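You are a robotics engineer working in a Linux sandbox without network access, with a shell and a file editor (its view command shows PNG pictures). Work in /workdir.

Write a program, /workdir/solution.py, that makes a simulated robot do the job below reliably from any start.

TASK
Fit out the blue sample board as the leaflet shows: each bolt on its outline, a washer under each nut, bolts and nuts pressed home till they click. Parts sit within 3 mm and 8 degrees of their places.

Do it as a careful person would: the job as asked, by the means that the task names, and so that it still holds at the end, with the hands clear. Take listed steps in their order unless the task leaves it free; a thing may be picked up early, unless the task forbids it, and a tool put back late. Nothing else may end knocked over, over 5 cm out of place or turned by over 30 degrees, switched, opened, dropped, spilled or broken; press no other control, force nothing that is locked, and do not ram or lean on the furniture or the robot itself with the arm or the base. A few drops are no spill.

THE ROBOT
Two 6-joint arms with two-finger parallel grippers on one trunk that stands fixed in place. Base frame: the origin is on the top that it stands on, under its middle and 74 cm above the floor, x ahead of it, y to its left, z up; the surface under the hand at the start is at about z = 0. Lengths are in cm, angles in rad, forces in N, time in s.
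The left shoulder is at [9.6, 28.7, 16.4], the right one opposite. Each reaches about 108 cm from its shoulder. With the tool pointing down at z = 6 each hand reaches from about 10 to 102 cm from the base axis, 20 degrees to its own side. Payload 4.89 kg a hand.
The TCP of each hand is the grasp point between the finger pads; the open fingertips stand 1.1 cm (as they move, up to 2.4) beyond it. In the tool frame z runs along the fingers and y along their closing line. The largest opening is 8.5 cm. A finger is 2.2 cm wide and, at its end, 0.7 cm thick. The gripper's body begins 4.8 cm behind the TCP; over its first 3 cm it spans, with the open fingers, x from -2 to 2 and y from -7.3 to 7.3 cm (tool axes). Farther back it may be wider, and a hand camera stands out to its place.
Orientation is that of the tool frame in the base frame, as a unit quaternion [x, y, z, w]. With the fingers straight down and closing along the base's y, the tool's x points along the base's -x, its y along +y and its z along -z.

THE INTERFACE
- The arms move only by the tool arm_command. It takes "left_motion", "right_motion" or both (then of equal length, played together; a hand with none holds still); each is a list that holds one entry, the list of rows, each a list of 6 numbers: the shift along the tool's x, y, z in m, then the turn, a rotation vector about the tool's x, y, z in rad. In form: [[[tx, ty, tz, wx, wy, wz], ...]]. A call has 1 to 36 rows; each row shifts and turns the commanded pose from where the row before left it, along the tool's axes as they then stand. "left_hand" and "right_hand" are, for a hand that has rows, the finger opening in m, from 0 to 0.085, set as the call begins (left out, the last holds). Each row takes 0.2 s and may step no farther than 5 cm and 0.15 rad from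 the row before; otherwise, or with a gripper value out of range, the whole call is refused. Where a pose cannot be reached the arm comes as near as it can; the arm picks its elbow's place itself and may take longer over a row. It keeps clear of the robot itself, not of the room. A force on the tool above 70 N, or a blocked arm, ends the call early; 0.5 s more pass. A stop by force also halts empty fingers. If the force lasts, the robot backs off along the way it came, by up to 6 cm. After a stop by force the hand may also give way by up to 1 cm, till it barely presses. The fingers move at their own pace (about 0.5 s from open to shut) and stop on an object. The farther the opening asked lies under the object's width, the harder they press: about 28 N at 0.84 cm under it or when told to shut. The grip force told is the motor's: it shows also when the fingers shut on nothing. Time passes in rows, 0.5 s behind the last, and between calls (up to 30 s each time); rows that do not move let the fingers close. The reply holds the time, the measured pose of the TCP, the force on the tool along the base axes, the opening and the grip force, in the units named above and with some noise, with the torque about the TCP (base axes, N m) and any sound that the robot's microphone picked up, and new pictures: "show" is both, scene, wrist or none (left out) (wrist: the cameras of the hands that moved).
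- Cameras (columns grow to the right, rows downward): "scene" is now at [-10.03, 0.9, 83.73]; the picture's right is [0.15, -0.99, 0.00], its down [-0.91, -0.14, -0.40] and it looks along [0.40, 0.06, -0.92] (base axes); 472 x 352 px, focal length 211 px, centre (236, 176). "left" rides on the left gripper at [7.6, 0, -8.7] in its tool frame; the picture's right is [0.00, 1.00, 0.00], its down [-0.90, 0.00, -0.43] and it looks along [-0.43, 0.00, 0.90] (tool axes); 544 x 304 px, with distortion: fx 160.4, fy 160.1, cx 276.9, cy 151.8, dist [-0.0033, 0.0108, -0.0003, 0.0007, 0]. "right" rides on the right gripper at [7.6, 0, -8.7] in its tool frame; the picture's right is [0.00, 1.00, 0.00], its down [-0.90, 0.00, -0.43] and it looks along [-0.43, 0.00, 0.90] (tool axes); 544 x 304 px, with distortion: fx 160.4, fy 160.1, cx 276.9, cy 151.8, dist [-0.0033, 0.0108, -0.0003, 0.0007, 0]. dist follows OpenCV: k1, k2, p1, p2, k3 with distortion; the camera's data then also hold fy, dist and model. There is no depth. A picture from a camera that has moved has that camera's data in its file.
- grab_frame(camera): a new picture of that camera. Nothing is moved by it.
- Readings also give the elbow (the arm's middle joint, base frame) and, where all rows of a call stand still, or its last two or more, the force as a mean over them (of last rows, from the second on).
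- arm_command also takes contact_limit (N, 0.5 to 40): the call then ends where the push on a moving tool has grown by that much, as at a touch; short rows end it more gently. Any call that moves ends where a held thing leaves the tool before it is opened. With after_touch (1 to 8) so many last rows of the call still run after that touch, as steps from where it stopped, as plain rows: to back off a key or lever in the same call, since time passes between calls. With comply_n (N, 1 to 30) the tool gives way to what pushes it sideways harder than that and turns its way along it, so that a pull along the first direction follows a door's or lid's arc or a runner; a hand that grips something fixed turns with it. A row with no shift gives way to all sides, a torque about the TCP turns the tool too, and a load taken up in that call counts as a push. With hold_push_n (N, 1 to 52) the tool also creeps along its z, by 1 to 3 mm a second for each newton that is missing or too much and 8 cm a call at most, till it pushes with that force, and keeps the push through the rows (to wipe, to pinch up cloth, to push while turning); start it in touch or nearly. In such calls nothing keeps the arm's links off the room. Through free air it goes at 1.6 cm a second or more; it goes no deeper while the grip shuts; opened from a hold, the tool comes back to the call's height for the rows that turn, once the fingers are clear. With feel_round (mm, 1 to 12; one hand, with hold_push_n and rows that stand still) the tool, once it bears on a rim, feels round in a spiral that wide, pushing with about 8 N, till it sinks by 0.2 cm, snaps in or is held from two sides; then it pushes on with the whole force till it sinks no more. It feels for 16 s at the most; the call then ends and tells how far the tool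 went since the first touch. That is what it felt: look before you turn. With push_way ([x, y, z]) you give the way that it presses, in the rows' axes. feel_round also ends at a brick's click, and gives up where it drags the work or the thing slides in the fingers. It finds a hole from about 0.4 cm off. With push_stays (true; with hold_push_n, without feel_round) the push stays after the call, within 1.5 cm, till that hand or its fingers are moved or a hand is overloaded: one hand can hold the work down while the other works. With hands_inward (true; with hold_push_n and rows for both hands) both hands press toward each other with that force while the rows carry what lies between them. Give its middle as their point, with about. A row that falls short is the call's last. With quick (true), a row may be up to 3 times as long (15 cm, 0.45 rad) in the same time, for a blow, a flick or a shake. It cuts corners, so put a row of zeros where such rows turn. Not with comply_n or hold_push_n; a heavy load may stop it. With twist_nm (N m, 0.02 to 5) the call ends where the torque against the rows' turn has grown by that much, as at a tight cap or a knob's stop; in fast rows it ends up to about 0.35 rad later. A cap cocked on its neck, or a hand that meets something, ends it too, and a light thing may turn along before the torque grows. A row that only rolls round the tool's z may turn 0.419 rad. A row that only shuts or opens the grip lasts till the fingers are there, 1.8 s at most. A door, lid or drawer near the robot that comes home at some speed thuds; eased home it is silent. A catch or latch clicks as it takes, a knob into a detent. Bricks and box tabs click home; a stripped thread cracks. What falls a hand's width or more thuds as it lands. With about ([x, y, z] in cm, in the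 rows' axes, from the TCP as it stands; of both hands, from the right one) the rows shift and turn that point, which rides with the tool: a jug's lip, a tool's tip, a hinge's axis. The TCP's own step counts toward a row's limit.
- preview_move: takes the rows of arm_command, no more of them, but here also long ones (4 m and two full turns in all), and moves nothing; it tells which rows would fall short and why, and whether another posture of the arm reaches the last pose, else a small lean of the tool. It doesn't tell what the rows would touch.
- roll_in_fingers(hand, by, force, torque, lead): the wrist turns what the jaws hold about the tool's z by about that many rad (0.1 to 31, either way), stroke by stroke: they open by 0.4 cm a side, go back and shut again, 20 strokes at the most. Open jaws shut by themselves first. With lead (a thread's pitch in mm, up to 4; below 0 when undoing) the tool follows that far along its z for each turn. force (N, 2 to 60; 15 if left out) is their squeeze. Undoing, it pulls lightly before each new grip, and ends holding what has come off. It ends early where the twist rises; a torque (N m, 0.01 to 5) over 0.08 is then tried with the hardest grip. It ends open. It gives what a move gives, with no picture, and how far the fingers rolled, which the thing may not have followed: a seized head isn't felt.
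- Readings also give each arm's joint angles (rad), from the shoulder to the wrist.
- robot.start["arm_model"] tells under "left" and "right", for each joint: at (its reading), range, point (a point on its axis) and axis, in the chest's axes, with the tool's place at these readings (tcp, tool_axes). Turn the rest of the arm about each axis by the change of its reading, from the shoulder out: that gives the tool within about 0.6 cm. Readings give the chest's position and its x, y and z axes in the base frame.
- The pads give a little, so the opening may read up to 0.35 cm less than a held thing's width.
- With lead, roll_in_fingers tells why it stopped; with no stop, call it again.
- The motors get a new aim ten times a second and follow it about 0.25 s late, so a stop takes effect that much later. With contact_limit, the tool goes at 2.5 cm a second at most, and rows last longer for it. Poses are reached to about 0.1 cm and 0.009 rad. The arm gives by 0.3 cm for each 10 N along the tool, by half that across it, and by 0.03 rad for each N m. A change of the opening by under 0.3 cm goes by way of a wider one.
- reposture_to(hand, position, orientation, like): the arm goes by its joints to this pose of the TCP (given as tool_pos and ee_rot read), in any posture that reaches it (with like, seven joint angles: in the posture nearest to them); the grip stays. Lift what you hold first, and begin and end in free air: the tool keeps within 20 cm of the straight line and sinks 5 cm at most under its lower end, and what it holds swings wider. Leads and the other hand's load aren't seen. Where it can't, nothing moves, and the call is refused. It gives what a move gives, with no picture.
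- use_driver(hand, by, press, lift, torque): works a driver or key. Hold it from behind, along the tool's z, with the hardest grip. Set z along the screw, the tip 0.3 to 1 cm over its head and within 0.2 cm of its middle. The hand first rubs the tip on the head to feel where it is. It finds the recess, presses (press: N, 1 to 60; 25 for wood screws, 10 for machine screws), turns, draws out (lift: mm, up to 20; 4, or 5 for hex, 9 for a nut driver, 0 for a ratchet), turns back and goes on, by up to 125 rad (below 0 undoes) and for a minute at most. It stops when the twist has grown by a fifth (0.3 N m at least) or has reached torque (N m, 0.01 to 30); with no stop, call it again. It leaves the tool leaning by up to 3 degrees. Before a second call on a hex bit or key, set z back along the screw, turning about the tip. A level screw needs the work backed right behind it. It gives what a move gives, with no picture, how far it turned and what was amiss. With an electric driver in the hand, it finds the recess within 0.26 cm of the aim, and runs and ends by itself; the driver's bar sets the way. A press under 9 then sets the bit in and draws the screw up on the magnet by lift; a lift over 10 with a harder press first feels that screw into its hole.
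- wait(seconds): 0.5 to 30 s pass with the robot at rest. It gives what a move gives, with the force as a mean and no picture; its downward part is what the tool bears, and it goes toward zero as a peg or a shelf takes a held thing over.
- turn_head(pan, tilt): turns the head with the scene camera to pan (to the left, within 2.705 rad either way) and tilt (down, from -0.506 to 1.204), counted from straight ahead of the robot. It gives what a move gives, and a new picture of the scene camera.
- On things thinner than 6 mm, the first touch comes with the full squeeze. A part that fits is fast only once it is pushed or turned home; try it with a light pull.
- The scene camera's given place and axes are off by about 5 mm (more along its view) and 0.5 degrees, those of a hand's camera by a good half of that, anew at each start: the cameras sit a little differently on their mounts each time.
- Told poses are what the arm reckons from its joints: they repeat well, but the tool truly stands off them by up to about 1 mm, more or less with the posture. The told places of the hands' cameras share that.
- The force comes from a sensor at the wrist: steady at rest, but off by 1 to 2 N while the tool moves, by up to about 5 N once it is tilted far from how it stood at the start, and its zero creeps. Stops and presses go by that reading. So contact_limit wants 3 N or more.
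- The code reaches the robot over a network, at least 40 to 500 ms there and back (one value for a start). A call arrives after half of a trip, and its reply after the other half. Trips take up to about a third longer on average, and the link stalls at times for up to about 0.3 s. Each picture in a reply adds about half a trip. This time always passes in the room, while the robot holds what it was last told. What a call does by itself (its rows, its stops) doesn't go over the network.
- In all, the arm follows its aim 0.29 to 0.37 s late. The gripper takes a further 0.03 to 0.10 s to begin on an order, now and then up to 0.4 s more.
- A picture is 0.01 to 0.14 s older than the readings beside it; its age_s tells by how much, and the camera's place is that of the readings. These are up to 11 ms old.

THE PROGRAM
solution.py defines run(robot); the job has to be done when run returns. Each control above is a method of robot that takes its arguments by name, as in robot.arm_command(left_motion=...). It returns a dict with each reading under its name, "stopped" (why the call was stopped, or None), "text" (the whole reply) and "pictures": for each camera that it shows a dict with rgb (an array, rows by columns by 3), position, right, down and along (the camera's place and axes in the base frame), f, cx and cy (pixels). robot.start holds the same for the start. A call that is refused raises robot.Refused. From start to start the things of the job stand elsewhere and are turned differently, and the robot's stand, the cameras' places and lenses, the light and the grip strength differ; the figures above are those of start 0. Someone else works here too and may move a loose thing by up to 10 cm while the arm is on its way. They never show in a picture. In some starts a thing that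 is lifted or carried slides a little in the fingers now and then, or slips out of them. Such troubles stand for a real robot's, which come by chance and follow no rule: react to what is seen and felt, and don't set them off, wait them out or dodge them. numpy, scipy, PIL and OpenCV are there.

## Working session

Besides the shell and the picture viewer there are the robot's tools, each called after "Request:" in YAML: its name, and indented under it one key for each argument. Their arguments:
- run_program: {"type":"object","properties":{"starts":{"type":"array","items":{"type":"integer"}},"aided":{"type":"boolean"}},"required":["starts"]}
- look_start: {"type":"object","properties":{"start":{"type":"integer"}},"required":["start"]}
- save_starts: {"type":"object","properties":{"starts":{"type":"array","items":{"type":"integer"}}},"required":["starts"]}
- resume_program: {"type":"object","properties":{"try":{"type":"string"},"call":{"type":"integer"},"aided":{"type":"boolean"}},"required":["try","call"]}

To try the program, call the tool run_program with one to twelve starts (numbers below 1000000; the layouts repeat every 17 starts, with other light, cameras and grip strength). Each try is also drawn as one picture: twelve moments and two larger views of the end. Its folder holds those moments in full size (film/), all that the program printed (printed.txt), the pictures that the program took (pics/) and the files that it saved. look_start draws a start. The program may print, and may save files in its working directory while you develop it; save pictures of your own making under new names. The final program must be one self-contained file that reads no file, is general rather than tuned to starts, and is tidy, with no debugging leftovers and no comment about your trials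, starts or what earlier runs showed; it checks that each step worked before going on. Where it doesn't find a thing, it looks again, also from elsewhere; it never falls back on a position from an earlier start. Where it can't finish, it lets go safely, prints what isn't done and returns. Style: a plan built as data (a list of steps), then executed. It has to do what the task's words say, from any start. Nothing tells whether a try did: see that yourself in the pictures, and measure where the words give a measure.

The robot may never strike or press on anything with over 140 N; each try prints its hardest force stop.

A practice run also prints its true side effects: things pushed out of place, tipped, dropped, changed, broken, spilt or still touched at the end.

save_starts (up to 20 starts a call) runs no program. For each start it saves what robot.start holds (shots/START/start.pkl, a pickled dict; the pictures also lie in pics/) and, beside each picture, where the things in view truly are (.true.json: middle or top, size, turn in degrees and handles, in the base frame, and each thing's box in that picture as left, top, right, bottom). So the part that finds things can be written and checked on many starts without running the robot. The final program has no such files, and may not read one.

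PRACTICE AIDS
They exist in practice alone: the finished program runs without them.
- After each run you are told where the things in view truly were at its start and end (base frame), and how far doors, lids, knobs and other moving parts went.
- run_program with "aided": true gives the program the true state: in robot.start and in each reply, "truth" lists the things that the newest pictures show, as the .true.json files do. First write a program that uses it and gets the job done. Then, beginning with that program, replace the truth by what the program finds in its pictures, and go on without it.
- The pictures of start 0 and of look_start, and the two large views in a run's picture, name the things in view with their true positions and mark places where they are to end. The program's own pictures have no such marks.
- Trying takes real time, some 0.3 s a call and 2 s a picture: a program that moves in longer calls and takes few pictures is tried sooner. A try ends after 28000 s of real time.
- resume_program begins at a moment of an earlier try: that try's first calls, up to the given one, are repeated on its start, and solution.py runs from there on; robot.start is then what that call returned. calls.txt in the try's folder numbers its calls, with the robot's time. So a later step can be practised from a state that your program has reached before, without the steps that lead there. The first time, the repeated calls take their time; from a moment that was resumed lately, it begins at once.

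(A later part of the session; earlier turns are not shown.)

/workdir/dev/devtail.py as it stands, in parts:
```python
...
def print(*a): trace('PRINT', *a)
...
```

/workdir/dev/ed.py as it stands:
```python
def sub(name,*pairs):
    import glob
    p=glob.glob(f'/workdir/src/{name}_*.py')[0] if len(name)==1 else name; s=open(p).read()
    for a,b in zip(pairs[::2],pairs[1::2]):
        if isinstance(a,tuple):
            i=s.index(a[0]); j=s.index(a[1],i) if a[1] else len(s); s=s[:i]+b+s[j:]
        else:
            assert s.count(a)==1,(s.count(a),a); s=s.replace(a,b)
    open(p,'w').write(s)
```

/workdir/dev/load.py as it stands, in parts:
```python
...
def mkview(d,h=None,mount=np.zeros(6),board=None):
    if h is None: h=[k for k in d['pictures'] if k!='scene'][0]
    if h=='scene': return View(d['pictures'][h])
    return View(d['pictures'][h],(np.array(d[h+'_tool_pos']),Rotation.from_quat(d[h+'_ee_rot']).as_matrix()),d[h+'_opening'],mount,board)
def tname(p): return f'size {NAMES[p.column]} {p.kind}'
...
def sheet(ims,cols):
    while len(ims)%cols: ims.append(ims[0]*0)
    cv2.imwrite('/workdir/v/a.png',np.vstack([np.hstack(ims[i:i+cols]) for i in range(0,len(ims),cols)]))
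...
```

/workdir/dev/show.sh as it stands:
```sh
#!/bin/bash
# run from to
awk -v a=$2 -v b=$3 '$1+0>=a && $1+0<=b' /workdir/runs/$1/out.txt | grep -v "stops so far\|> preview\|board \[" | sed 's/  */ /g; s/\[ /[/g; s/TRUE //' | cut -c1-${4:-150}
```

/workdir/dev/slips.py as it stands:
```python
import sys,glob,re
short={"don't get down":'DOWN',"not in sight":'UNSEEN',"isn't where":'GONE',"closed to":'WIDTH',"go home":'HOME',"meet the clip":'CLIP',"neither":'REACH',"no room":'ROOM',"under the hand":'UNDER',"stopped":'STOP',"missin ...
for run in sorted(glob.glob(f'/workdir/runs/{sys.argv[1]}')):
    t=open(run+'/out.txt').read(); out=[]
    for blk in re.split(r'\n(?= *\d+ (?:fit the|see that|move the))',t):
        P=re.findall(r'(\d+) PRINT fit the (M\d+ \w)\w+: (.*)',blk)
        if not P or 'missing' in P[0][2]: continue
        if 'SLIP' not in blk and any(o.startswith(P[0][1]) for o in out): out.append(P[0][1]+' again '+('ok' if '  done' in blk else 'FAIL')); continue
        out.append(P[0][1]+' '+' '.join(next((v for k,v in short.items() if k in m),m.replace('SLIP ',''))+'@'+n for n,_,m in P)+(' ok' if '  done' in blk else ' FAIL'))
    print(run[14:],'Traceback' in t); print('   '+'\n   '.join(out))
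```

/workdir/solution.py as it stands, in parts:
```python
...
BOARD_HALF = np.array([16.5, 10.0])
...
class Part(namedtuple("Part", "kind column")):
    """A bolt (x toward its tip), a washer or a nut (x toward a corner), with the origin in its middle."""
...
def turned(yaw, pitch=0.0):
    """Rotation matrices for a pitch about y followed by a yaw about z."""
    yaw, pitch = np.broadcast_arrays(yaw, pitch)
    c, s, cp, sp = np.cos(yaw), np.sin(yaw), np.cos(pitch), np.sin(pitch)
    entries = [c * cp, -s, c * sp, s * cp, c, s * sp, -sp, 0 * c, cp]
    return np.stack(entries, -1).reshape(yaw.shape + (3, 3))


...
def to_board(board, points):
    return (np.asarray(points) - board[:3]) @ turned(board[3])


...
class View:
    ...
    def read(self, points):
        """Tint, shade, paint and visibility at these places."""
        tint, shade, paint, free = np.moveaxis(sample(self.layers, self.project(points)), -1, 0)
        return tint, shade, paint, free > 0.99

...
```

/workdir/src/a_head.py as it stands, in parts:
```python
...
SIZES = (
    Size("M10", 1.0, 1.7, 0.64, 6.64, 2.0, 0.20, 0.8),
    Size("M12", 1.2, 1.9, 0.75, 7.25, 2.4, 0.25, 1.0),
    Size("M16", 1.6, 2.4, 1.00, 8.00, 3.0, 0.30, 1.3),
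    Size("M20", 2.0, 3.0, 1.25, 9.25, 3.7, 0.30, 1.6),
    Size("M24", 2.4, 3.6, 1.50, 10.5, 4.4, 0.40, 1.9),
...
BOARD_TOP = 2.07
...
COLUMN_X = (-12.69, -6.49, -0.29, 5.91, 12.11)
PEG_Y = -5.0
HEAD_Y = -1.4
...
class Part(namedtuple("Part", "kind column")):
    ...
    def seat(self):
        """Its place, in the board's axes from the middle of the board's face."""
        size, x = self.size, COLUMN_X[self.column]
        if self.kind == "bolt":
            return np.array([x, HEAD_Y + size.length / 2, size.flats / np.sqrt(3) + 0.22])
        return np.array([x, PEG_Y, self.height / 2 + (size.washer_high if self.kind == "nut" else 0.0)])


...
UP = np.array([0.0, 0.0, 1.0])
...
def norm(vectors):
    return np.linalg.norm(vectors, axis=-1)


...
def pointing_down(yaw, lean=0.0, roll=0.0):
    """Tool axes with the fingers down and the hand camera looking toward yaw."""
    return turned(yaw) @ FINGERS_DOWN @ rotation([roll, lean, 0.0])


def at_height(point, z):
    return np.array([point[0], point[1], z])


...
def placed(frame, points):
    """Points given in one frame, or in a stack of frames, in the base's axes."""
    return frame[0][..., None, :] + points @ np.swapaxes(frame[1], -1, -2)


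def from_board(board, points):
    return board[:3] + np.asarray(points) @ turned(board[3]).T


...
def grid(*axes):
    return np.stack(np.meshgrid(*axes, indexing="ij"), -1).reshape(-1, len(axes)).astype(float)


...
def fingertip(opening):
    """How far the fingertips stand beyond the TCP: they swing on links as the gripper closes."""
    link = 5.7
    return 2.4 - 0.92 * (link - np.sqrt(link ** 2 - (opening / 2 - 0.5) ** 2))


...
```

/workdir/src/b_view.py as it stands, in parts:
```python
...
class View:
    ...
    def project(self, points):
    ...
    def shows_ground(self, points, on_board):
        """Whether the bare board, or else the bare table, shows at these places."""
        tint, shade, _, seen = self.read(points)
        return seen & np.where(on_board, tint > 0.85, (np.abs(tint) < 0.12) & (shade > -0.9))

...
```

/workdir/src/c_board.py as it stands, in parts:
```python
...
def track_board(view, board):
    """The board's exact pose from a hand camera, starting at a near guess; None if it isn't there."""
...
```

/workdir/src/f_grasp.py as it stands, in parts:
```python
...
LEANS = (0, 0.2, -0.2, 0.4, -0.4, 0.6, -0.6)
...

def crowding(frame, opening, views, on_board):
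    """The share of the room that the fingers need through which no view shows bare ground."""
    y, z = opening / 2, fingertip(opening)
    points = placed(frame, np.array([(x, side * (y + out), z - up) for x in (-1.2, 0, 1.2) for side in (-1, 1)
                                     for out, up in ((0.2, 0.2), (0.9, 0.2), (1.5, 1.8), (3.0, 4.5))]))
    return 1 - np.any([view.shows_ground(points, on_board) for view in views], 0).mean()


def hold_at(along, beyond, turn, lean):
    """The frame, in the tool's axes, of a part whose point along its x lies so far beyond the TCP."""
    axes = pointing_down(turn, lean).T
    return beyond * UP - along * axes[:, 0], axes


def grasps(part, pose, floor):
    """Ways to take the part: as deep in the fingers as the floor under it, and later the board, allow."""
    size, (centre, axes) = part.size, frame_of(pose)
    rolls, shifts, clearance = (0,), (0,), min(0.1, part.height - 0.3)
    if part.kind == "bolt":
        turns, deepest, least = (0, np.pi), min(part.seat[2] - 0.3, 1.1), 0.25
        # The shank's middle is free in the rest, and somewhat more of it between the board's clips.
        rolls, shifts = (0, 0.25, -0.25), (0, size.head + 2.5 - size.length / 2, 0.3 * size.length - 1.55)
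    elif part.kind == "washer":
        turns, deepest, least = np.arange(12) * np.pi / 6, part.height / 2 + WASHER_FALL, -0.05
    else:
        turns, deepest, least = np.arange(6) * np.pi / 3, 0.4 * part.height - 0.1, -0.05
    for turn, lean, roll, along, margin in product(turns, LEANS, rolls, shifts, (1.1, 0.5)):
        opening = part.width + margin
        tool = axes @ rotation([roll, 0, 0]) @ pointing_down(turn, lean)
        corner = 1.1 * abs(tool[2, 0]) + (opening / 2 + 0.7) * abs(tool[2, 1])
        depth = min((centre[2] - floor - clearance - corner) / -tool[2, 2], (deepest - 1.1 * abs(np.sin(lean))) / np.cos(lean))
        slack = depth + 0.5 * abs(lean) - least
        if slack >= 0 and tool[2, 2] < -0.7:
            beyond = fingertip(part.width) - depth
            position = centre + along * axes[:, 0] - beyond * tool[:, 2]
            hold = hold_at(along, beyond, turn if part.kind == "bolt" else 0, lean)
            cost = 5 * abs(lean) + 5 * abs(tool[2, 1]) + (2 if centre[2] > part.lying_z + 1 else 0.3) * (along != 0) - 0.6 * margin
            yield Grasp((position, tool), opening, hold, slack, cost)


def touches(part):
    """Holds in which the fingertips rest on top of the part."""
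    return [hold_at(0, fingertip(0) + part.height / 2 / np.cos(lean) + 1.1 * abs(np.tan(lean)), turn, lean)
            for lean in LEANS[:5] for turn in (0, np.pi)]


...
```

```bash
cd /workdir && ls shots | head -40; ls shots/3 shots/3/pics; python3 -c "
import json,glob
for f in glob.glob('shots/3/pics/*scene*.true.json'):
    d=json.load(open(f))
    for t in (d if isinstance(d,list) else d.get('things',d)): print(str(t)[:200])
" | head -40
```

```text
0
1
10
11
12
13
14
15
16
2
3
4
5
6
7
8
9
shots/3:
pics
start.pkl

shots/3/pics:
000_left.json
000_left.png
000_left.true.json
000_right.json
000_right.png
000_right.true.json
000_scene.json
000_scene.png
000_scene.true.json
{'name': 'blue sample board', 'centre': [33.5, 3.0, 2.7], 'size': [33.0, 20.0, 5.3], 'yaw': -90.0, 'tilt': 0, 'foot_top_z': [0.0, 5.4], 'box': [197, 142, 287, 198]}
{'name': 'size ten washer', 'centre': [37.9, -36.3, 2.7], 'size': [2.0, 2.0, 0.2], 'yaw': -79.0, 'tilt': 0, 'foot_top_z': [2.6, 2.8]}
{'name': 'size twelve washer', 'centre': [36.0, -26.9, 2.7], 'size': [2.4, 2.4, 0.2], 'yaw': -79.0, 'tilt': 0, 'foot_top_z': [2.6, 2.9]}
{'name': 'size sixteen washer', 'centre': [38.8, -41.0, 2.8], 'size': [3.0, 3.0, 0.3], 'yaw': -79.0, 'tilt': 0, 'foot_top_z': [2.6, 2.9], 'box': [355, 162, 363, 169]}
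{'name': 'size twenty washer', 'centre': [35.1, -22.1, 2.8], 'size': [3.7, 3.7, 0.3], 'yaw': -79.0, 'tilt': 0, 'foot_top_z': [2.6, 2.9], 'box': [305, 165, 315, 174]}
{'name': 'size twenty-four washer', 'centre': [37.0, -31.6, 2.8], 'size': [4.4, 4.4, 0.4], 'yaw': -79.0, 'tilt': 0, 'foot_top_z': [2.6, 3.0], 'box': [328, 162, 340, 173]}
{'name': 'size ten nut', 'centre': [46.9, -22.6, 0.4], 'size': [1.7, 2.0, 0.8], 'yaw': 129.0, 'tilt': 0, 'foot_top_z': [0.0, 0.8]}
{'name': 'size ten bolt', 'centre': [35.5, 40.1, 2.3], 'size': [1.7, 6.6, 2.0], 'yaw': -90.0, 'tilt': 9, 'foot_top_z': [1.2, 3.4], 'box': [146, 146, 154, 162]}
{'name': 'size twelve bolt', 'centre': [29.9, 21.7, 0.8], 'size': [1.9, 7.2, 2.2], 'yaw': -96.0, 'tilt': 30, 'foot_top_z': [-0.9, 2.4], 'box': [189, 164, 198, 182]}
{'name': 'size sixteen nut', 'centre': [56.4, -23.9, 0.7], 'size': [2.4, 2.8, 1.3], 'yaw': 65.0, 'tilt': 0, 'foot_top_z': [0.0, 1.3]}
{'name': 'size sixteen bolt', 'centre': [41.1, 46.9, 1.0], 'size': [2.4, 8.0, 2.8], 'yaw': 180.0, 'tilt': 30, 'foot_top_z': [-1.0, 3.1], 'box': [129, 138, 149, 145]}
{'name': 'size twenty nut', 'centre': [15.2, -3.5, 0.8], 'size': [3.0, 3.5, 1.6], 'yaw': -127.0, 'tilt': 0, 'foot_top_z': [0.0, 1.6], 'box': [252, 211, 262, 221]}
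{'name': 'size twenty bolt', 'centre': [46.3, 30.7, 1.3], 'size': [3.0, 9.2, 3.5], 'yaw': -88.0, 'tilt': 30, 'foot_top_z': [-1.3, 3.8], 'box': [174, 125, 185, 146]}
{'name': 'size twenty-four nut', 'centre': [17.0, -18.7, 1.0], 'size': [3.6, 4.2, 1.9], 'yaw': -112.0, 'tilt': 0, 'foot_top_z': [0.0, 1.9], 'box': [294, 210, 306, 221]}
{'name': 'leaflet', 'centre': [61.4, 3.0, 13.3], 'size': [42.0, 19.3, 26.5], 'yaw': -90.0, 'tilt': 0, 'foot_top_z': [0.0, 26.5], 'box': [196, 48, 315, 136]}
{'name': 'washer board', 'centre': [37.0, -31.6, 1.6], 'size': [25.2, 6.0, 3.2], 'yaw': -79.0, 'tilt': 0, 'foot_top_z': [0.0, 3.2], 'box': [299, 160, 367, 180]}
```

```bash
cd /workdir && python3 dev/slips.py '015*' | cut -c1-200 | head -70; dev/show.sh 015_start54 150 330 170 | grep -n "M12\|grasp\|exact\|PRINT\|grip " | head -50
```

```text
015_start45 False
   M24 b over@87 ok
   M12 b DOWN@275 ok
   M24 w over@399 GONE@514 GONE@625 GONE@735 FAIL
   M16 w lift@805 ok
   M10 w lift@920 ok
   M24 w again FAIL
   M20 n lift@1461 ok
015_start52 False
   M12 b lift@228 REACH@249 REACH@271 GONE@349 FAIL
   M12 b again FAIL
015_start54 False
   M24 b STOP@86 ok
   M20 b lift@174 ok
   M12 b DOWN@325 DOWN@348 DOWN@373 DOWN@396 FAIL
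   M10 b way@427 ok
   M12 b again ok
   M24 w lift@630 ok
   M20 w lift@710 ok
   M16 w lift@789 ok
   M24 n over@947 ok
   M20 n over@1097 ok
   M16 n lift@1246 ok
   M12 n over@1327 ok
   M10 n way@1439 WIDTH@1541 WIDTH@1631 UNDER@1697 FAIL
   M10 n again FAIL
015_start56 False
   M20 b way@129 DOWN@165 DOWN@198 DOWN@231 FAIL
   M20 b again FAIL
   M20 w over@882 UNSEEN@984 GONE@1103 GONE@1213 FAIL
   M16 w over@1248 GONE@1368 WIDTH@1508 HOME@1642 FAIL
   M20 w again FAIL
   M16 w again FAIL
015_start58 False
   M24 b way@94 CLIP@150 CLIP@211 CLIP@273 FAIL
   M20 b lift@328 ok
   M24 w way@633 ok
   M20 w way@713 ok
   M16 w lift@791 ok
   M10 w over@909 GONE@963 GONE@1038 REACH@1100 FAIL
   M10 w again FAIL
   M24 n lift@1356 ok
   M20 n lift@1438 ok
   M16 n way@1517 ROOM@1560 REACH@1582 DOWN@1664 FAIL
   M12 n lift@1696 ok
   M16 n again FAIL
015_start59 False
   M16 w over@426 UNSEEN@528 UNSEEN@629 UNSEEN@730 FAIL
   M12 w way@761 WIDTH@797 FAIL
015_start60 False
   M24 w lift@328 ok
   M20 w lift@405 ok
   M16 w way@485 DOWN@521 DOWN@556 WIDTH@594 FAIL
   M12 w way@636 DOWN@670 DOWN@705 WIDTH@740 FAIL
   M10 w GONE@754 UNSEEN@788 UNSEEN@822 UNSEEN@856 FAIL
   M12 w again FAIL
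   M10 w again FAIL
   M16 n way@1381 ok
015_start64 False
   M12 b lift@262 ok
   M20 w lift@433 ok
   M12 w over@545 GONE@599 REACH@705 GONE@815 FAIL
   M12 w again FAIL
1: 151 grasp right -0.48 [0.9 82.01 2.56 -0.89 0.06 -0. ] 3.1 [0. 0. 1.28] 0
3: 160 grasp right -0.66 [0.9 82.05 2.56 -0.89 0.06 0. ] 3.1 [0. 0. 1.28] 0
4: 163 exact 0.66 [46.42 30.62 1.28 0. 0.06] err [0.12 -0.09 -0.02] yaw -2 tilt 30
5: 169 grip 1.92 miss [-0.01 -0.04 0.06] F [-0.8 0.1 0.8]
6: 174 PRINT fit the M20 bolt: SLIP lift
9: 193 grasp right 2.2 [0.78 73.87 3.01 -2.78 0.13 -0.25] 2.5 [0. 0. 1.77] 0
11: 201 grasp right 2.61 [0.78 73.85 3.02 -2.77 0.14 -0.25] 2.5 [0. 0. 1.77] 0
12: 204 exact 0.72 [49.56 19.61 1.37 1.1 0.08] err [0.12 -0.01 0.07] yaw 88 tilt 90
13: 210 grip 1.97 miss [0.04 -0. -0.04] F [-1. 0.2 0.9]
42: 262 grasp left 0.41 [0.52 32.72 2.56 1.07 -0.06 -0. ] 2.1 [0. 0. 1.53] 0
44: 270 grasp left 0.97 [0.5 32.71 2.5 1.1 -0.06 -0. ] 2.7 [-0.85 0. 1.53] 0
45: 273 exact 0.74 [41.07 46.86 1.06 4.75 0.07] err [0.04 -0.04 0.06] yaw 2 tilt 30
46: 280 grip 1.57 miss [0.03 0.04 0.53] F [0.3 0.4 0.2]
61: 307 fit the M12 bolt
68: 310 grasp left 0.71 [-0.27 28.56 2.56 0.2 0.06 0. ] 2.3 [0. 0. 1.76] 0
70: 318 grasp left 0.84 [-0.27 28.48 2.56 0.19 0.06 -0. ] 2.3 [0. 0. 1.76] 0
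71: 321 exact 0.79 [29.84 21.62 0.84 6.2 0.04] err [-0.05 -0.08 0.04] yaw 1 tilt 30
72: 325 PRINT fit the M12 bolt: the fingers don't get down beside it
```

```bash
cd /workdir && cat dev/pic.py dev/calls.py dev/crop2.py; python3 - <<'E'
import json,glob,numpy as np
# for each layout: loose things, distance to the board edge
for n in range(17):
    T={}
    for f in glob.glob(f'shots/{n}/pics/*.true.json'):
        d=json.load(open(f))
        for t in (d if isinstance(d,list) else d.get('things',d)): T[t['name']]=t
    b=T['blue sample board']; y=np.radians(b['yaw']); R=np.array([[np.cos(y),-np.sin(y)],[np.sin(y),np.cos(y)]])
    s=f'L{n} board {b["centre"][:2]} {b["yaw"]} others {[k for k in T if "size" not in k and k not in ("blue sample board","leaflet")]}'
    for k,t in T.items():
        if 'size' in k:
            l=(np.array(t['centre'][:2])-b['centre'][:2])@R; d=np.linalg.norm(np.maximum(np.abs(l)-[16.5,10],0))
            if d<5: s+=f' | {k[5:]} {d:.1f}'
    print(s)
E
```

```text
exec(open('/workdir/dev/load.py').read())
ims=[]
for a in sys.argv[1:]:
    r,ns=a.split(':'); L=readlog(glob.glob('/workdir/runs/'+r)[0])
    C=[(x[0],x[3]) for t,x in L if t=='call' and x[3].get('pictures')]
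    for n in map(int,ns.split(',')):
        k,d=[c for c in C if c[0]<=n][-1]; im=np.zeros((304,544,3),np.uint8); p=list(d['pictures'].values())[0]['rgb'][:304,:,::-1]; im[:,:p.shape[1]]=p
        cv2.putText(im,f'{r} {k}',(3,12),0,.45,(0,255,255),1); ims.append(im)
sheet(ims,2)
exec(open('/workdir/dev/load.py').read())
run=glob.glob(f'/workdir/runs/{sys.argv[1]}')[0]; L=readlog(run)
for rng in sys.argv[2:]:
  a,b=map(int,rng.split('-')); print('--')
  for tag,x in L:
    if tag=='call' and a<=x[0]<=b and x[1]!='preview_move':
        n,name,kw,d=x; h='left' if 'left_motion' in kw else 'right'; rows=np.array(kw.get(h+'_motion',[[[0]*6]])[0])
        ex=[l[:90] for l in d['text'].split('\n') if l.startswith(('heard','stopped','the ')) or 'reach' in l]
        print(n,h[0],len(rows),np.round(rows.sum(0)[:3]*100,2),{k.replace(h+'_','')[:5]:(round(v,4) if isinstance(v,float) else v) for k,v in kw.items() if 'motion' not in k and v!='none' and k!='push_way'},'p',d[h+'_tool_pos'],'F',d[h+'_force'],'T',d[h+'_wrist_torque'],'o',d[h+'_opening'],d[h+'_grasp_force'],[e.replace('the force on the tool changed by as much as was asked','touch')[:60] for e in ex] or '')
# RUN:call:kind:col -> the last 3 pictures before the call, round the part's true place
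exec(open('/workdir/dev/load.py').read())
ims=[]; last=None
for a in sys.argv[1:]:
    r,n,kind,c=a.split(':'); p=Part(kind,int(c)); M={}; T={}; P=[]
    if r!=last: L=readlog('/workdir/runs/'+r); last=r
    for tag,x in L:
        if tag=='mount': M[x[0]]=x[1]
        if tag=='call':
            if x[0]>int(n): break
            for t in x[3].get('truth') or []: T[t['name']]=t
            if x[3].get('pictures'): P.append(x[3])
    t=T[tname(p)]; c=np.array(t['centre']); b=T['blue sample board']; print(a,c,'tilt',t['tilt'],'yaw',t['yaw'],'board',to_board(np.array([*b['centre'][:2],BOARD_TOP,np.radians(b['yaw'])]),c).round(1))
    for d in P[-3::2]:
        h=list(d['pictures'])[0]; ims.append(tile(mkview(d,h,M[h]),c+grid([-1,1],[-1,1],[0])*(4 if kind=='bolt' else 2.2),170,2,text=f'{r[9:]} {p}'))
sheet(ims,6)
L0 board [28.5, 8.0] -90.0 others ['washer board', 'pivot washer', 'bolt rest'] | sixteen nut 4.3 | twenty-four bolt 4.7
L1 board [33.5, 12.7] -93.0 others ['pivot washer'] | twenty-four nut 4.7
L2 board [20.8, 3.8] 94.0 others ['bolt rest', 'washer board']
L3 board [33.5, 3.0] -90.0 others ['washer board'] | twelve bolt 2.2
L4 board [22.4, -10.8] -80.0 others []
L5 board [25.1, 2.5] -4.0 others ['washer board', 'bolt rest']
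L6 board [38.6, 13.6] -88.0 others ['washer board', 'bolt rest']
L7 board [36.9, 8.1] -95.0 others ['washer board']
L8 board [31.9, 2.5] -91.0 others ['washer board', 'bolt rest'] | twelve bolt 3.4
L9 board [33.5, 3.0] -90.0 others ['washer board', 'pivot nut'] | twenty nut 4.7
L10 board [24.9, 3.1] -3.0 others ['washer board', 'bolt rest']
L11 board [21.2, 2.7] 81.0 others ['washer board']
L12 board [20.1, 7.7] -90.0 others ['washer board', 'bolt rest']
L13 board [32.4, 3.2] -89.0 others ['washer board'] | twelve nut 3.1
L14 board [28.3, -1.3] -92.0 others ['washer board', 'bolt rest'] | twelve nut 4.5
L15 board [33.5, 13.0] -90.0 others ['washer board', 'bolt rest', 'pivot washer']
L16 board [30.1, 2.1] -89.0 others ['washer board']
```

```bash
cd /workdir && cat > /tmp/a.py <<'E'
exec(open('/workdir/dev/load.py').read())
D=pickle.load(open('/workdir/dev/drops.pkl','rb'))
print(D[0].keys())
for kind in('bolt','nut','washer'):
  for i,e in enumerate(D):
    p=Part(*e['part']); t=e['T'][tname(p)]; c=np.array(t['centre'])
    if p.kind!=kind: continue
    l=to_board(e['board'],c); d=(np.abs(l[:2])-BOARD_HALF); d=norm(np.maximum(d,0))+min(d.max(),0)
    dep,ac,_=(c-e['leaflet'])@turned(e['leaflet'][2])
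    print(i,e['run'][9:],p,'z',c[2],'t',t['tilt'],f'edge {d:.1f} leaf {dep:.0f},{ac:.0f} moved {norm(c[:2]-e["at"][:2]):.1f} from z {e["at"][2]:.0f}',end=' || ' if i%2 else '\n')
E
python3 /tmp/a.py | head -70; for r in 012_start0 013_start2 013_start16 013_start4 013_start6; do stat -c '%n %y' runs/$r/solution.py runs/$r/out.txt; done
```

```text
dict_keys(['run', 'n', 'part', 'at', 'far', 'board', 'fitted', 'leaflet', 'close', 'T'])
0 35 M24 bolt z 1.5 t 30 edge 33.5 leaf -20,52 moved 0.8 from z 11
1 35 M20 bolt z 2.2 t 34 edge 5.3 leaf -13,23 moved 2.0 from z 12 || 2 35 M16 bolt z 1.0 t 30 edge 28.8 leaf -9,46 moved 3.8 from z 12
3 35 M12 bolt z 0.8 t 90 edge 10.5 leaf -7,27 moved 3.3 from z 12 || 4 35 M10 bolt z 2.8 t 150 edge -0.7 leaf -9,8 moved 2.1 from z 11
12 37 M20 bolt z 3.4 t 90 edge -3.4 leaf -21,13 moved 4.8 from z 12
13 37 M16 bolt z 5.0 t 39 edge -5.9 leaf -18,11 moved 1.6 from z 11 || 14 37 M10 bolt z 0.7 t 30 edge 21.3 leaf 1,35 moved 11.3 from z 11
21 39 M24 bolt z 3.6 t 30 edge -7.5 leaf -18,-2 moved 1.3 from z 12 || 22 39 M12 bolt z 0.8 t 90 edge 22.6 leaf -32,34 moved 3.2 from z 12
29 41 M24 bolt z 2.7 t 34 edge 2.0 leaf -26,6 moved 4.9 from z 11 || 30 41 M16 bolt z 2.9 t 34 edge -1.6 leaf -22,13 moved 0.1 from z 12
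31 41 M10 bolt z 0.7 t 150 edge 17.5 leaf -5,34 moved 5.9 from z 11 || 36 42 M24 bolt z 4.2 t 30 edge -5.9 leaf -23,3 moved 1.2 from z 12
37 42 M20 bolt z 3.3 t 150 edge -1.4 leaf -10,-7 moved 1.8 from z 12 || 38 42 M16 bolt z 1.0 t 90 edge 28.3 leaf -12,46 moved 5.2 from z 11
39 42 M12 bolt z 0.8 t 150 edge 3.2 leaf -32,1 moved 7.4 from z 12 || 40 42 M10 bolt z 1.8 t 30 edge 23.2 leaf -18,41 moved 0.6 from z 12
46 43 M24 bolt z 3.6 t 90 edge -8.9 leaf -19,-3 moved 1.2 from z 12
47 43 M20 bolt z 3.1 t 56 edge -2.6 leaf -27,-9 moved 1.0 from z 11 || 48 43 M10 bolt z 1.7 t 90 edge 18.2 leaf -16,35 moved 0.7 from z 11
9 35 M24 nut z 3.9 t 90 edge -7.4 leaf -22,-1 moved 1.9 from z 11 || 10 35 M20 nut z 3.2 t 170 edge -7.9 leaf -22,1 moved 1.5 from z 12
11 35 M16 nut z 2.8 t 0 edge -7.1 leaf -18,-8 moved 0.1 from z 12 || 18 37 M24 nut z 3.1 t 0 edge -2.1 leaf -11,5 moved 0.1 from z 11
19 37 M16 nut z 1.1 t 25 edge 11.3 leaf -5,-27 moved 1.4 from z 12 || 20 37 M12 nut z 0.5 t 180 edge 2.5 leaf -31,-18 moved 1.5 from z 12
27 39 M16 nut z 1.2 t 90 edge 2.3 leaf -8,-5 moved 5.5 from z 11 || 28 39 M12 nut z 2.6 t 0 edge -7.8 leaf -32,3 moved 0.0 from z 11
35 41 M24 nut z 3.2 t 175 edge -4.8 leaf -20,-1 moved 4.0 from z 11 || 44 42 M12 nut z 0.5 t 0 edge 26.4 leaf -18,-42 moved 1.3 from z 11
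45 42 M10 nut z 0.9 t 90 edge 2.6 leaf -31,-14 moved 1.1 from z 11 || 53 43 M24 nut z 1.0 t 0 edge 2.6 leaf -32,-12 moved 1.7 from z 12 || 54 43 M16 nut z 2.8 t 0 edge -1.5 leaf -12,13 moved 0.0 from z 12
55 43 M10 nut z 2.5 t 0 edge -3.9 leaf -26,9 moved 0.0 from z 12 || 5 35 M24 washer z 1.1 t 25 edge 11.2 leaf -9,-27 moved 1.4 from z 12 || 6 35 M20 washer z 2.6 t 11 edge -8.0 leaf -17,8 moved 0.2 from z 11
7 35 M16 washer z 0.2 t 0 edge 20.3 leaf -19,-35 moved 3.8 from z 11 || 8 35 M12 washer z 0.1 t 0 edge 7.0 leaf -20,-22 moved 0.0 from z 11
15 37 M20 washer z 0.2 t 0 edge 3.1 leaf -16,-19 moved 0.4 from z 11 || 16 37 M16 washer z 2.3 t 0 edge -1.1 leaf -10,13 moved 0.1 from z 12
17 37 M12 washer z 1.6 t 0 edge 11.4 leaf -16,-28 moved 0.7 from z 11 || 23 39 M24 washer z 3.4 t 32 edge -3.9 leaf -28,-5 moved 0.1 from z 12 || 24 39 M20 washer z 5.0 t 5 edge -7.4 leaf -18,-2 moved 0.1 from z 12
25 39 M16 washer z 2.3 t 180 edge -4.7 leaf -16,6 moved 1.6 from z 12 || 26 39 M10 washer z 0.1 t 0 edge 21.0 leaf -8,-30 moved 0.1 from z 11
32 41 M24 washer z 3.4 t 33 edge -7.7 leaf -14,9 moved 0.2 from z 12
33 41 M16 washer z 2.3 t 0 edge -6.0 leaf -10,4 moved 0.2 from z 11 || 34 41 M12 washer z 2.2 t 0 edge -6.8 leaf -10,9 moved 0.6 from z 12
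41 42 M24 washer z 3.7 t 42 edge -8.7 leaf -18,3 moved 0.2 from z 12 || 42 42 M16 washer z 1.5 t 90 edge 28.2 leaf -5,-43 moved 1.0 from z 11
43 42 M10 washer z 2.2 t 0 edge -0.8 leaf -13,-14 moved 0.1 from z 11 || 49 43 M24 washer z 0.2 t 0 edge 13.7 leaf -12,-30 moved 0.3 from z 11 || 50 43 M20 washer z 0.2 t 0 edge 7.0 leaf -13,-24 moved 0.1 from z 11
51 43 M16 washer z 2.5 t 36 edge 24.3 leaf -6,-41 moved 0.1 from z 12 || 52 43 M12 washer z 2.2 t 0 edge -3.3 leaf -27,-1 moved 3.7 from z 12
runs/012_start0/solution.py 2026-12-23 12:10:29.349204109 +0000
runs/012_start0/out.txt 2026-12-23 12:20:58.233764741 +0000
runs/013_start2/solution.py 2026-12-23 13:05:06.020870519 +0000
runs/013_start2/out.txt 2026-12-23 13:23:51.229881398 +0000
runs/013_start16/solution.py 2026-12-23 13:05:05.819028717 +0000
runs/013_start16/out.txt 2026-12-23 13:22:07.030544121 +0000
runs/013_start4/solution.py 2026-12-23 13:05:40.447436511 +0000
runs/013_start4/out.txt 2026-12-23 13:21:50.777877673 +0000
runs/013_start6/solution.py 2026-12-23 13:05:06.194881143 +0000
runs/013_start6/out.txt 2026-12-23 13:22:13.725878383 +0000
```

```bash
cd /workdir && python3 dev/pic.py 015_start52:240,249 015_start60:500,515 015_start56:160 015_start54:15 && dev/show.sh 015_start52 228 275 170 | head -30
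```

```text
 228 PRINT fit the M12 bolt: SLIP lift
 229 LOST M12 bolt [45.25 42.75 12.29] 0.0
 244 candidate 0.82 0.82 rival 0.54 [54.65 36.03 0.81 3.61 0.06] err [0.08 0.04 0.01] yaw 3 tilt 30
 249 PRINT fit the M12 bolt: neither hand reaches it
 266 candidate 0.81 0.61 rival 0.59 [54.68 36.03 0.81 3.6 0.05] err [0.05 0.05 0.01] yaw 2 tilt 30
 271 PRINT fit the M12 bolt: neither hand reaches it
```

View /workdir/v/a.png

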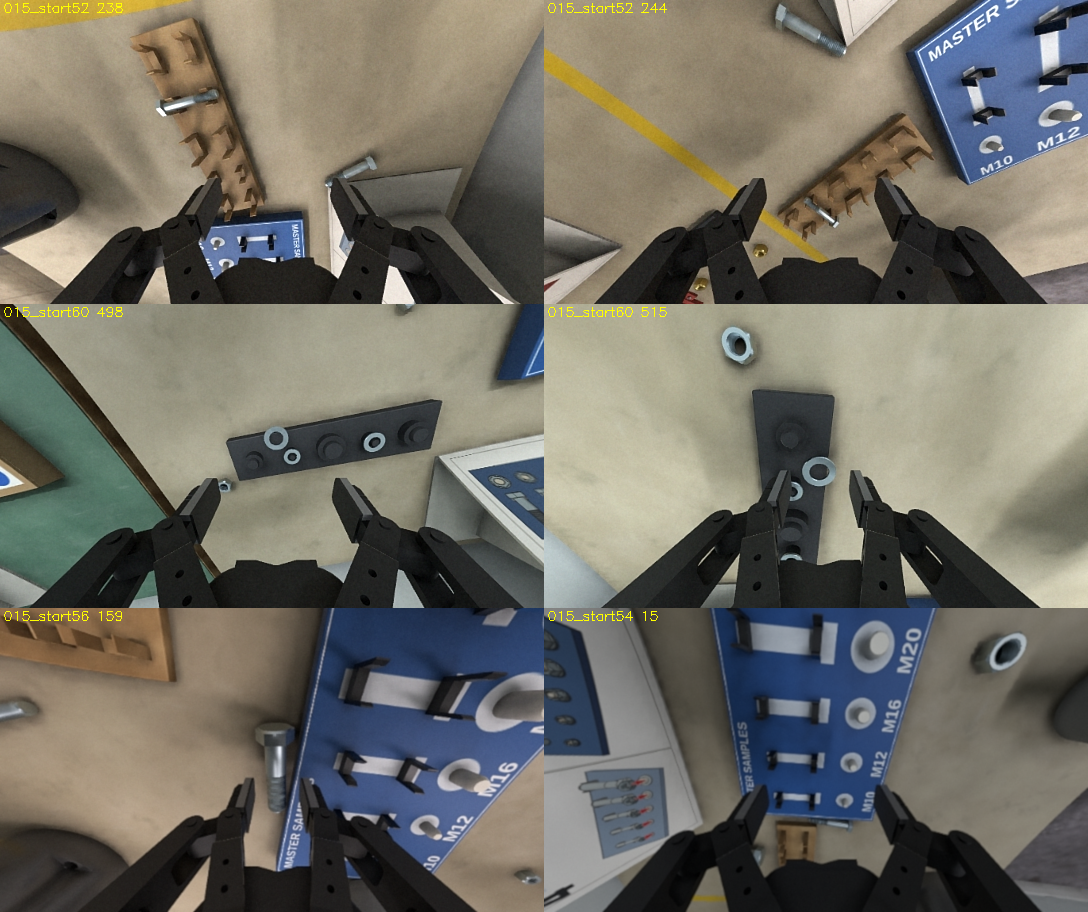

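```bash
cd /workdir && cat > /tmp/b.py <<'E'
exec(open('/workdir/dev/load.py').read())
f=sorted(glob.glob('/workdir/dev/sv/*'))[3]
s=pickle.load(open(f,'rb')); b=s['T']['blue sample board']; board=np.array([*b['centre'][:2],BOARD_TOP,np.radians(b['yaw'])])
V=[mkview(*a,board) for a in s['pics']][:4]
VERBOSE=False
board=track_board(V[0],board)
ims=[]
for v in V:
    im=cv2.resize(v.rgb,None,fx=3,fy=3,interpolation=cv2.INTER_CUBIC).clip(0,255).astype(np.uint8)[...,::-1].copy()
    for c,sz in enumerate(SIZES):
        top=Part('bolt',c).seat[2]+0.42*sz.thread
        for y in (HEAD_Y+sz.head+0.5, HEAD_Y+0.8*sz.length+0.1):
            P=from_board(board,grid([COLUMN_X[c]-sz.thread/2-.45,COLUMN_X[c]+sz.thread/2+.45],[y-.4,y+.4],[0,top]))
            px=(v.project(P)*3+1).round().astype(int)
            for i in range(8):
                for k in (1,2,4):
                    if i&k==0: cv2.line(im,tuple(px[i]),tuple(px[i+k]),(0,255,255),1)
    c=(v.project(board[:3])*3).astype(int); x0=int(np.clip(c[0]-400,0,1632-800)); y0=int(np.clip(c[1]-280,0,912-560))
    ims.append(im[y0:y0+560,x0:x0+800])
sheet(ims[:2],2)
E
python3 /tmp/b.py
```

```text
(no output)
```

View /workdir/v/a.png

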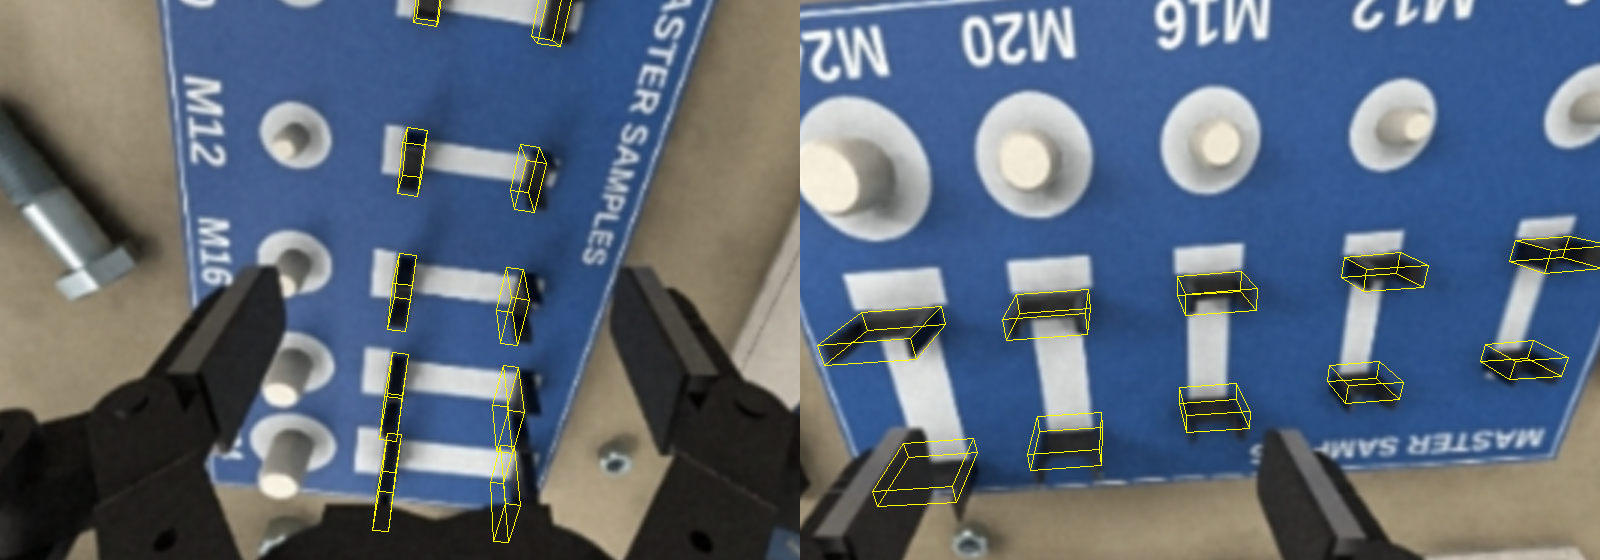

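```bash
cd /workdir && for r in 45 54 56 58 59 60 64; do awk -v r=$r '/fit the M[0-9]+ washer$/{w=$4} /fit the M[0-9]+ (nut|bolt)$/{w=""} w!="" && (/ exact /||/  grip /||/closed to|get down/){print r, w, $0}' runs/015_start$r/out.txt; done | sed 's/  */ /g; s/\[ /[/g; s/TRUE //' | awk '/exact/{split($0,a,"[][]"); split(a[2],b," "); show=(b[3]<2.5)} show' | cut -c1-140 | head -50; python3 dev/calls.py 015_start59 790-797 | cut -c1-220;  python3 dev/calls.py 015_start60 514-521 588-594| cut -c1-220
```

```text
45 M24 1302 exact 0.35 [27.75 13.86 2.39 3.52 0.25] err [0.15 -0.02 0.09] yaw 0 tilt 0
56 M16 1501 exact 0.66 [48.47 -28.22 1.36 0. 0. ] err [24.07 -25.82 -0.94] yaw 0 tilt 0
56 M16 1508 grip 3.43 miss [-0.04 0.01 0.08] F [0.3 0.2 1. ]
56 M16 1508 PRINT fit the M16 washer: the fingers closed to 3.43 cm
56 M16 1623 exact 0.69 [48.42 -28.16 1.31 0. 0. ] err [24.02 -25.76 -0.99] yaw 0 tilt 0
56 M16 1629 grip 3.0 miss [0.02 -0.01 0.05] F [1.1 0.5 0.8]
56 M16 2291 exact 0.66 [48.49 -28.06 1.3 0. 0. ] err [24.19 -25.66 -1. ] yaw 0 tilt 0
56 M16 2297 grip 3.0 miss [0.05 0. 0.1 ] F [0.2 0.8 0. ]
56 M16 2347 exact 0.71 [48.51 -27.98 1.27 0. 0. ] err [24.11 -25.38 -0.93] yaw 0 tilt 0
56 M16 2353 grip 3.0 miss [0. -0.03 -0. ] F [-0.2 0.4 0.6]
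58 M20 743 exact 0.64 [38.79 -11.07 0.93 1.71 0.43] err [-0.06 0.12 -0.07] yaw -0 tilt 27
58 M20 750 grip 3.6 miss [-0.01 0. 0.12] F [1. 0.8 0.1]
59 M12 791 exact 0.79 [33.62 -15.6 0.12 0. 0. ] err [0.02 -0. 0.02] yaw -0 tilt 180
59 M12 797 grip 0.0 miss [-0.02 0.01 0.04] F [0.4 -0.9 6.9]
59 M12 797 PRINT fit the M12 washer: the fingers closed to 0.0 cm
60 M16 515 exact 0.91 [42.92 -38.35 1.55 0. 0. ] err [0.02 0.05 -0.15] yaw 0 tilt 180
60 M16 521 PRINT fit the M16 washer: the fingers don't get down beside it
60 M16 550 exact 0.91 [40.91 -37.96 1.61 0. 0. ] err [0.01 0.04 -0.09] yaw -0 tilt 180
60 M16 556 PRINT fit the M16 washer: the fingers don't get down beside it
60 M16 585 exact 0.90 [38.51 -37.89 1.61 0. 0. ] err [0.01 0.01 -0.09] yaw -0 tilt 180
60 M16 594 grip 0.0 miss [-0.33 0.06 0.73] F [-3. 0.2 14.7]
60 M16 594 PRINT fit the M16 washer: the fingers closed to 0.0 cm
60 M12 666 exact 0.87 [29.31 7.63 2.08 0. 0. ] err [0.01 0.03 -0.12] yaw 0 tilt 0
60 M12 670 PRINT fit the M12 washer: the fingers don't get down beside it
60 M12 699 exact 0.95 [29.34 7.6 2.12 0. 0. ] err [0.04 -0. -0.08] yaw 0 tilt 0
60 M12 705 PRINT fit the M12 washer: the fingers don't get down beside it
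60 M12 734 exact 0.95 [29.31 7.62 2.09 0. 0. ] err [0.01 0.02 -0.11] yaw 0 tilt 0
60 M12 740 grip 0.0 miss [0.02 -0. 0.05] F [0.4 -0.4 1. ]
60 M12 740 PRINT fit the M12 washer: the fingers closed to 0.0 cm
60 M16 977 exact 0.96 [37.75 -37.6 1.63 0. 0. ] err [0.05 -0. -0.07] yaw -0 tilt 180
60 M16 986 grip 3.0 miss [-0.02 0.08 0.46] F [1.2 -0.4 2.8]
60 M12 1026 exact 0.80 [27.69 7.82 2.1 0. 0. ] err [-0.11 0.02 -0.1 ] yaw 0 tilt 0
60 M12 1032 PRINT fit the M12 washer: the fingers don't get down beside it
60 M12 1061 exact 0.90 [27.7 7.83 2.11 0. 0. ] err [-0.1 0.03 -0.09] yaw 0 tilt 0
60 M12 1067 PRINT fit the M12 washer: the fingers don't get down beside it
60 M12 1096 exact 0.75 [27.7 7.84 2.08 0. 0. ] err [-0.1 0.04 -0.12] yaw 0 tilt 0
60 M12 1102 PRINT fit the M12 washer: the fingers don't get down beside it
60 M12 1132 exact 0.83 [27.75 7.86 2.21 0. 0. ] err [-0.05 0.06 0.01] yaw 0 tilt 0
60 M12 1138 grip 2.12 miss [-0. -0.03 0.04] F [0.6 -2. 6.2]
60 M12 1138 PRINT fit the M12 washer: the fingers closed to 2.12 cm
--
790 l 2 [0.05 0.13 7.43] {'conta': 8} p [33.57, -15.61, 4.11] F [-0.1, -1.3, -0.3] T [0.18, -0.02, 0.0] o 4.07 0.0 
791 l 1 [0. 0. 0.] {'show': 'wrist'} p [33.57, -15.6, 4.12] F [0.3, -1.0, -0.1] T [0.16, 0.04, 0.0] o 4.07 0.0 
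792 l 3 [0. 0. 0.] {'hand': 0.035} p [33.57, -15.59, 4.12] F [-0.2, -1.3, 0.5] T [0.2, -0.03, 0.0] o 3.48 0.1 
793 l 2 [ 0.01 -0.05  0.66] {} p [33.66, -15.61, 3.43] F [0.1, -1.4, -0.4] T [0.2, 0.01, 0.0] o 3.48 0.1 
794 l 6 [-0.01  0.04  1.12] {'conta': 5} p [33.6, -15.59, 2.35] F [-0.5, -1.4, 0.5] T [0.2, -0.06, 0.0] o 3.48 0.1 
795 l 3 [0. 0. 0.] {'hand': 0.0} p [33.66, -15.6, 2.64] F [0.2, -1.0, 6.9] T [0.23, -0.1, -0.01] o 0.0 12.0 
796 l 1 [0. 0. 0.] {'show': 'wrist'} p [33.66, -15.6, 2.64] F [0.4, -1.1, 6.8] T [0.25, -0.06, -0.02] o 0.0 11.0 
797 l 2 [0. 0. 0.] {} p [33.66, -15.6, 2.64] F [0.4, -0.9, 6.9] T [0.22, -0.06, -0.01] o 0.0 10.9 
--
514 r 2 [ 0.12 -0.02  6.34] {'conta': 8} p [42.87, -38.42, 5.17] F [-0.5, -0.7, 1.3] T [0.07, -0.03, 0.02] o 4.72 0.0 
515 r 1 [0. 0. 0.] {'show': 'wrist'} p [42.87, -38.42, 5.17] F [-0.1, -1.0, 1.6] T [0.12, 0.01, 0.0] o 4.72 0.0 
516 r 3 [0. 0. 0.] {'hand': 0.041} p [42.89, -38.38, 5.26] F [0.8, -0.8, 3.1] T [0.14, 0.0, -0.01] o 4.16 0.1 
517 r 2 [-0.02 -0.03  0.84] {} p [43.1, -38.42, 4.83] F [3.0, -0.6, 10.6] T [0.17, -0.19, -0.02] o 4.32 3.1 
518 r 2 [-0.07  0.18  0.41] {} p [42.84, -38.37, 4.09] F [4.0, -0.8, 5.7] T [0.1, 0.17, -0.04] o 4.4 2.1 
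519 r 2 [-0.02 -0.08 -0.33] {} p [42.79, -38.28, 4.25] F [-0.1, -1.9, 2.8] T [0.1, 0.14, 0.0] o 4.32 0.0 
520 r 6 [ 0.07 -0.13  1.03] {'conta': 5} p [42.92, -38.32, 4.15] F [0.1, -0.4, 3.3] T [0.07, 0.15, 0.0] o 4.32 0.3 ['stopped in row 4 (right hand): touch; the ']
521 r 1 [ 0.   -0.   -0.05] {} p [42.85, -38.33, 4.2] F [0.9, -0.1, 4.4] T [0.07, 0.13, -0.02] o 4.36 0.7 
--
588 r 2 [-0.03  0.28  0.6 ] {} p [38.75, -37.88, 4.94] F [1.4, -1.3, 23.4] T [0.26, -0.38, -0.14] o 4.36 4.1 
589 r 2 [0.01 0.24 0.45] {} p [38.19, -37.82, 3.93] F [2.3, 1.7, 16.6] T [0.1, 0.28, -0.06] o 4.52 3.9 
590 r 4 [ 0.07 -0.34  0.64] {'conta': 5} p [38.18, -37.83, 4.0] F [0.4, -0.1, 3.6] T [0.05, 0.05, -0.01] o 4.4 0.8 ['stopped in row 3 (right hand): touch; the ']
591 r 1 [ 0.    0.   -0.05] {} p [38.18, -37.83, 4.01] F [0.6, -0.2, 3.6] T [0.1, 0.09, -0.02] o 4.4 0.1 
592 r 3 [0. 0. 0.] {'hand': 0.0} p [38.18, -37.87, 4.42] F [-3.4, 0.0, 14.7] T [0.11, 0.08, 0.05] o 0.0 29.8 
593 r 1 [0. 0. 0.] {'show': 'wrist'} p [38.18, -37.87, 4.42] F [-3.0, 0.2, 14.9] T [0.09, 0.11, 0.04] o 0.0 29.7 
594 r 2 [0. 0. 0.] {} p [38.19, -37.87, 4.42] F [-3.0, 0.2, 14.7] T [0.09, 0.08, 0.04] o 0.0 29.3 
```

```bash
cd /workdir && rm -rf dev/src_old2 && cp -r src dev/src_old2 && cat > /tmp/e.py <<'E'
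exec(open('/workdir/dev/ed.py').read())
sub('f',
'''def crowding(''','''def fixtures(fitted):
    """The board and what stands on it, as upright blocks in its axes: x, y, half length along each, and top."""
    blocks = [(0, 0, *BOARD_HALF, 0)]
    for column, (size, x) in enumerate(zip(SIZES, COLUMN_X)):
        bolt, shank = Part("bolt", column), size.thread / 2
        peg = 0.55 * size.flats if Part("nut", column) in fitted else shank
        blocks.append((x, PEG_Y, peg, peg, size.washer_high + size.nut_high + 0.3))
        for clip in (size.head + 0.5, size.length - 1.2):
            blocks.append((x, HEAD_Y + clip, shank + 0.45, 0.45, bolt.seat[2] + shank))
        if bolt in fitted:
            blocks.append((x, bolt.seat[1], shank, size.length / 2, bolt.seat[2] + shank))
            blocks.append((x, HEAD_Y + size.head / 2, 0.55 * size.flats, size.head / 2, 2 * bolt.seat[2]))
    return np.array(blocks)


def intrusion(frame, opening, board, blocks):
    """How deep the fingers would stand in these blocks; below zero, how far they keep off."""
    x, side, up = grid(np.linspace(-1.1, 1.1, 5), [-1, 1], np.arange(0, 4.9, 0.3)).T
    back = np.interp(up, (0, 1.9, 3.6, 4.8), (0.7, 1.4, 1.5, 3.2))
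    points = np.vstack([np.stack([x, side * (opening / 2 + out), fingertip(opening) - up], -1) for out in (0, back)])
    points = to_board(board, placed(frame, points))[:, None]
    inside = (blocks[:, 2:4] - np.abs(points[..., :2] - blocks[:, :2])).min(-1)
    return np.minimum(inside, blocks[:, 4] - points[..., 2]).max()


def crowding(''',
'''def hold_at(''','''def likeness(grasp, other):
    """From 0 to 1, how surely this grasp meets whatever stopped the other."""
    apart = np.arccos(np.minimum(np.abs((grasp.frame[1] * other.frame[1]).sum(0)), 1))
    moved = norm((grasp.frame[0] - other.frame[0])[:2])
    return np.exp(-2 * apart[1] - apart[2] - 0.4 * moved - max(other.opening - grasp.opening, 0))


def backed(frame, by):
    """The frame raised by so much, on a way square to the line that the fingers close along."""
    way = UP - frame[1][2, 1] * frame[1][:, 1]
    return frame[0] + by * way / way[2], frame[1]


def hold_at(''',
'''        rolls, shifts = (0, 0.25, -0.25), (0, size.head + 2.5 - size.length / 2, 0.3 * size.length - 1.55)
''','''        rolls, shifts = LEANS[:5], (0, size.head + 2.5 - size.length / 2, 0.3 * size.length - 1.55)
''',
'''def touches(part):''','''def drags(tops, views, on_board):
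    """Frames with the shut fingertips on one of these points, each with a way to draw it and a cost: the more bare
    ground that way, the less."""
    middle = tops.mean(0)
    for yaw in np.arange(12) * np.pi / 6:
        ground = placed((at_height(middle, BOARD_TOP * on_board), turned(yaw)), grid(range(2, 9), range(-4, 5), [0]))
        bare = np.any([view.shows_ground(ground, on_board) for view in views], 0).mean()
        for top, turn, lean in product(tops, np.arange(4) * np.pi / 2, LEANS):
            axes = pointing_down(yaw + turn, lean)
            frame = top - axes @ (1.1 * np.sign(lean) * -1, 0, fingertip(0)), axes
            cost = 2 * abs(lean) + 0.5 * abs(np.sin(turn)) + 0.2 * norm(top - middle) - 10 * bare
            yield frame, turned(yaw)[:, 0], cost


def touches(part):''')
E
python3 /tmp/e.py; python3 - <<'E'
exec(open('/workdir/dev/load.py').read())
# which tip edge is lowest for a positive lean?
a=pointing_down(0,0.4); print([(s,(a@(s*1.1,0,2.4))[2]) for s in(-1,1)])
D=pickle.load(open('/workdir/dev/pegs.pkl','rb')); print(type(D),len(D),D[0].keys() if hasattr(D[0],'keys') else [type(x) for x in D[0]])
E
cat dev/mkpegs.py
```

```text
[(-1, -2.6389065621464396), (1, -1.7821862090674085)]
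<class 'list'> 49 [<class 'str'>, <class 'int'>, <class 'int'>, <class 'int'>, <class 'numpy.float64'>, <class 'numpy.ndarray'>, <class 'list'>]
exec(open('/workdir/dev/load.py').read())
out=[]; seen=set()
for run in sorted(glob.glob('/workdir/runs/01[45]*')):
    for tag,x,pics,T,n in events(run):
        if tag!='stray' or x[2]<3: continue
        for c in range(5):
            seat=from_board(x[3],Part('washer',c).seat)
            if norm((seat-x[1])[:2])>7: continue
            near=[k for k,t in T.items() if 'size' in k and norm(t['centre'][:2]-seat[:2])<(3.5 if 'bolt' in k else 2.5)]
            lab=0 if not near else 1 if near==[tname(Part('washer',c))] and norm(T[near[0]]['centre']-seat)<.4 else None
            key=(run,c,lab,round(norm((seat-x[1])[:2])/4))
            if lab is None or key in seen: continue
            seen.add(key); out.append((run[14:],n,c,lab,norm((seat-x[1])[:2]),x[3],[({k:v for k,v in d.items() if k!='truth'},h,m) for d,h,m in pics[-3:]]))
pickle.dump(out,open('/workdir/dev/pegs.pkl','wb'))
```

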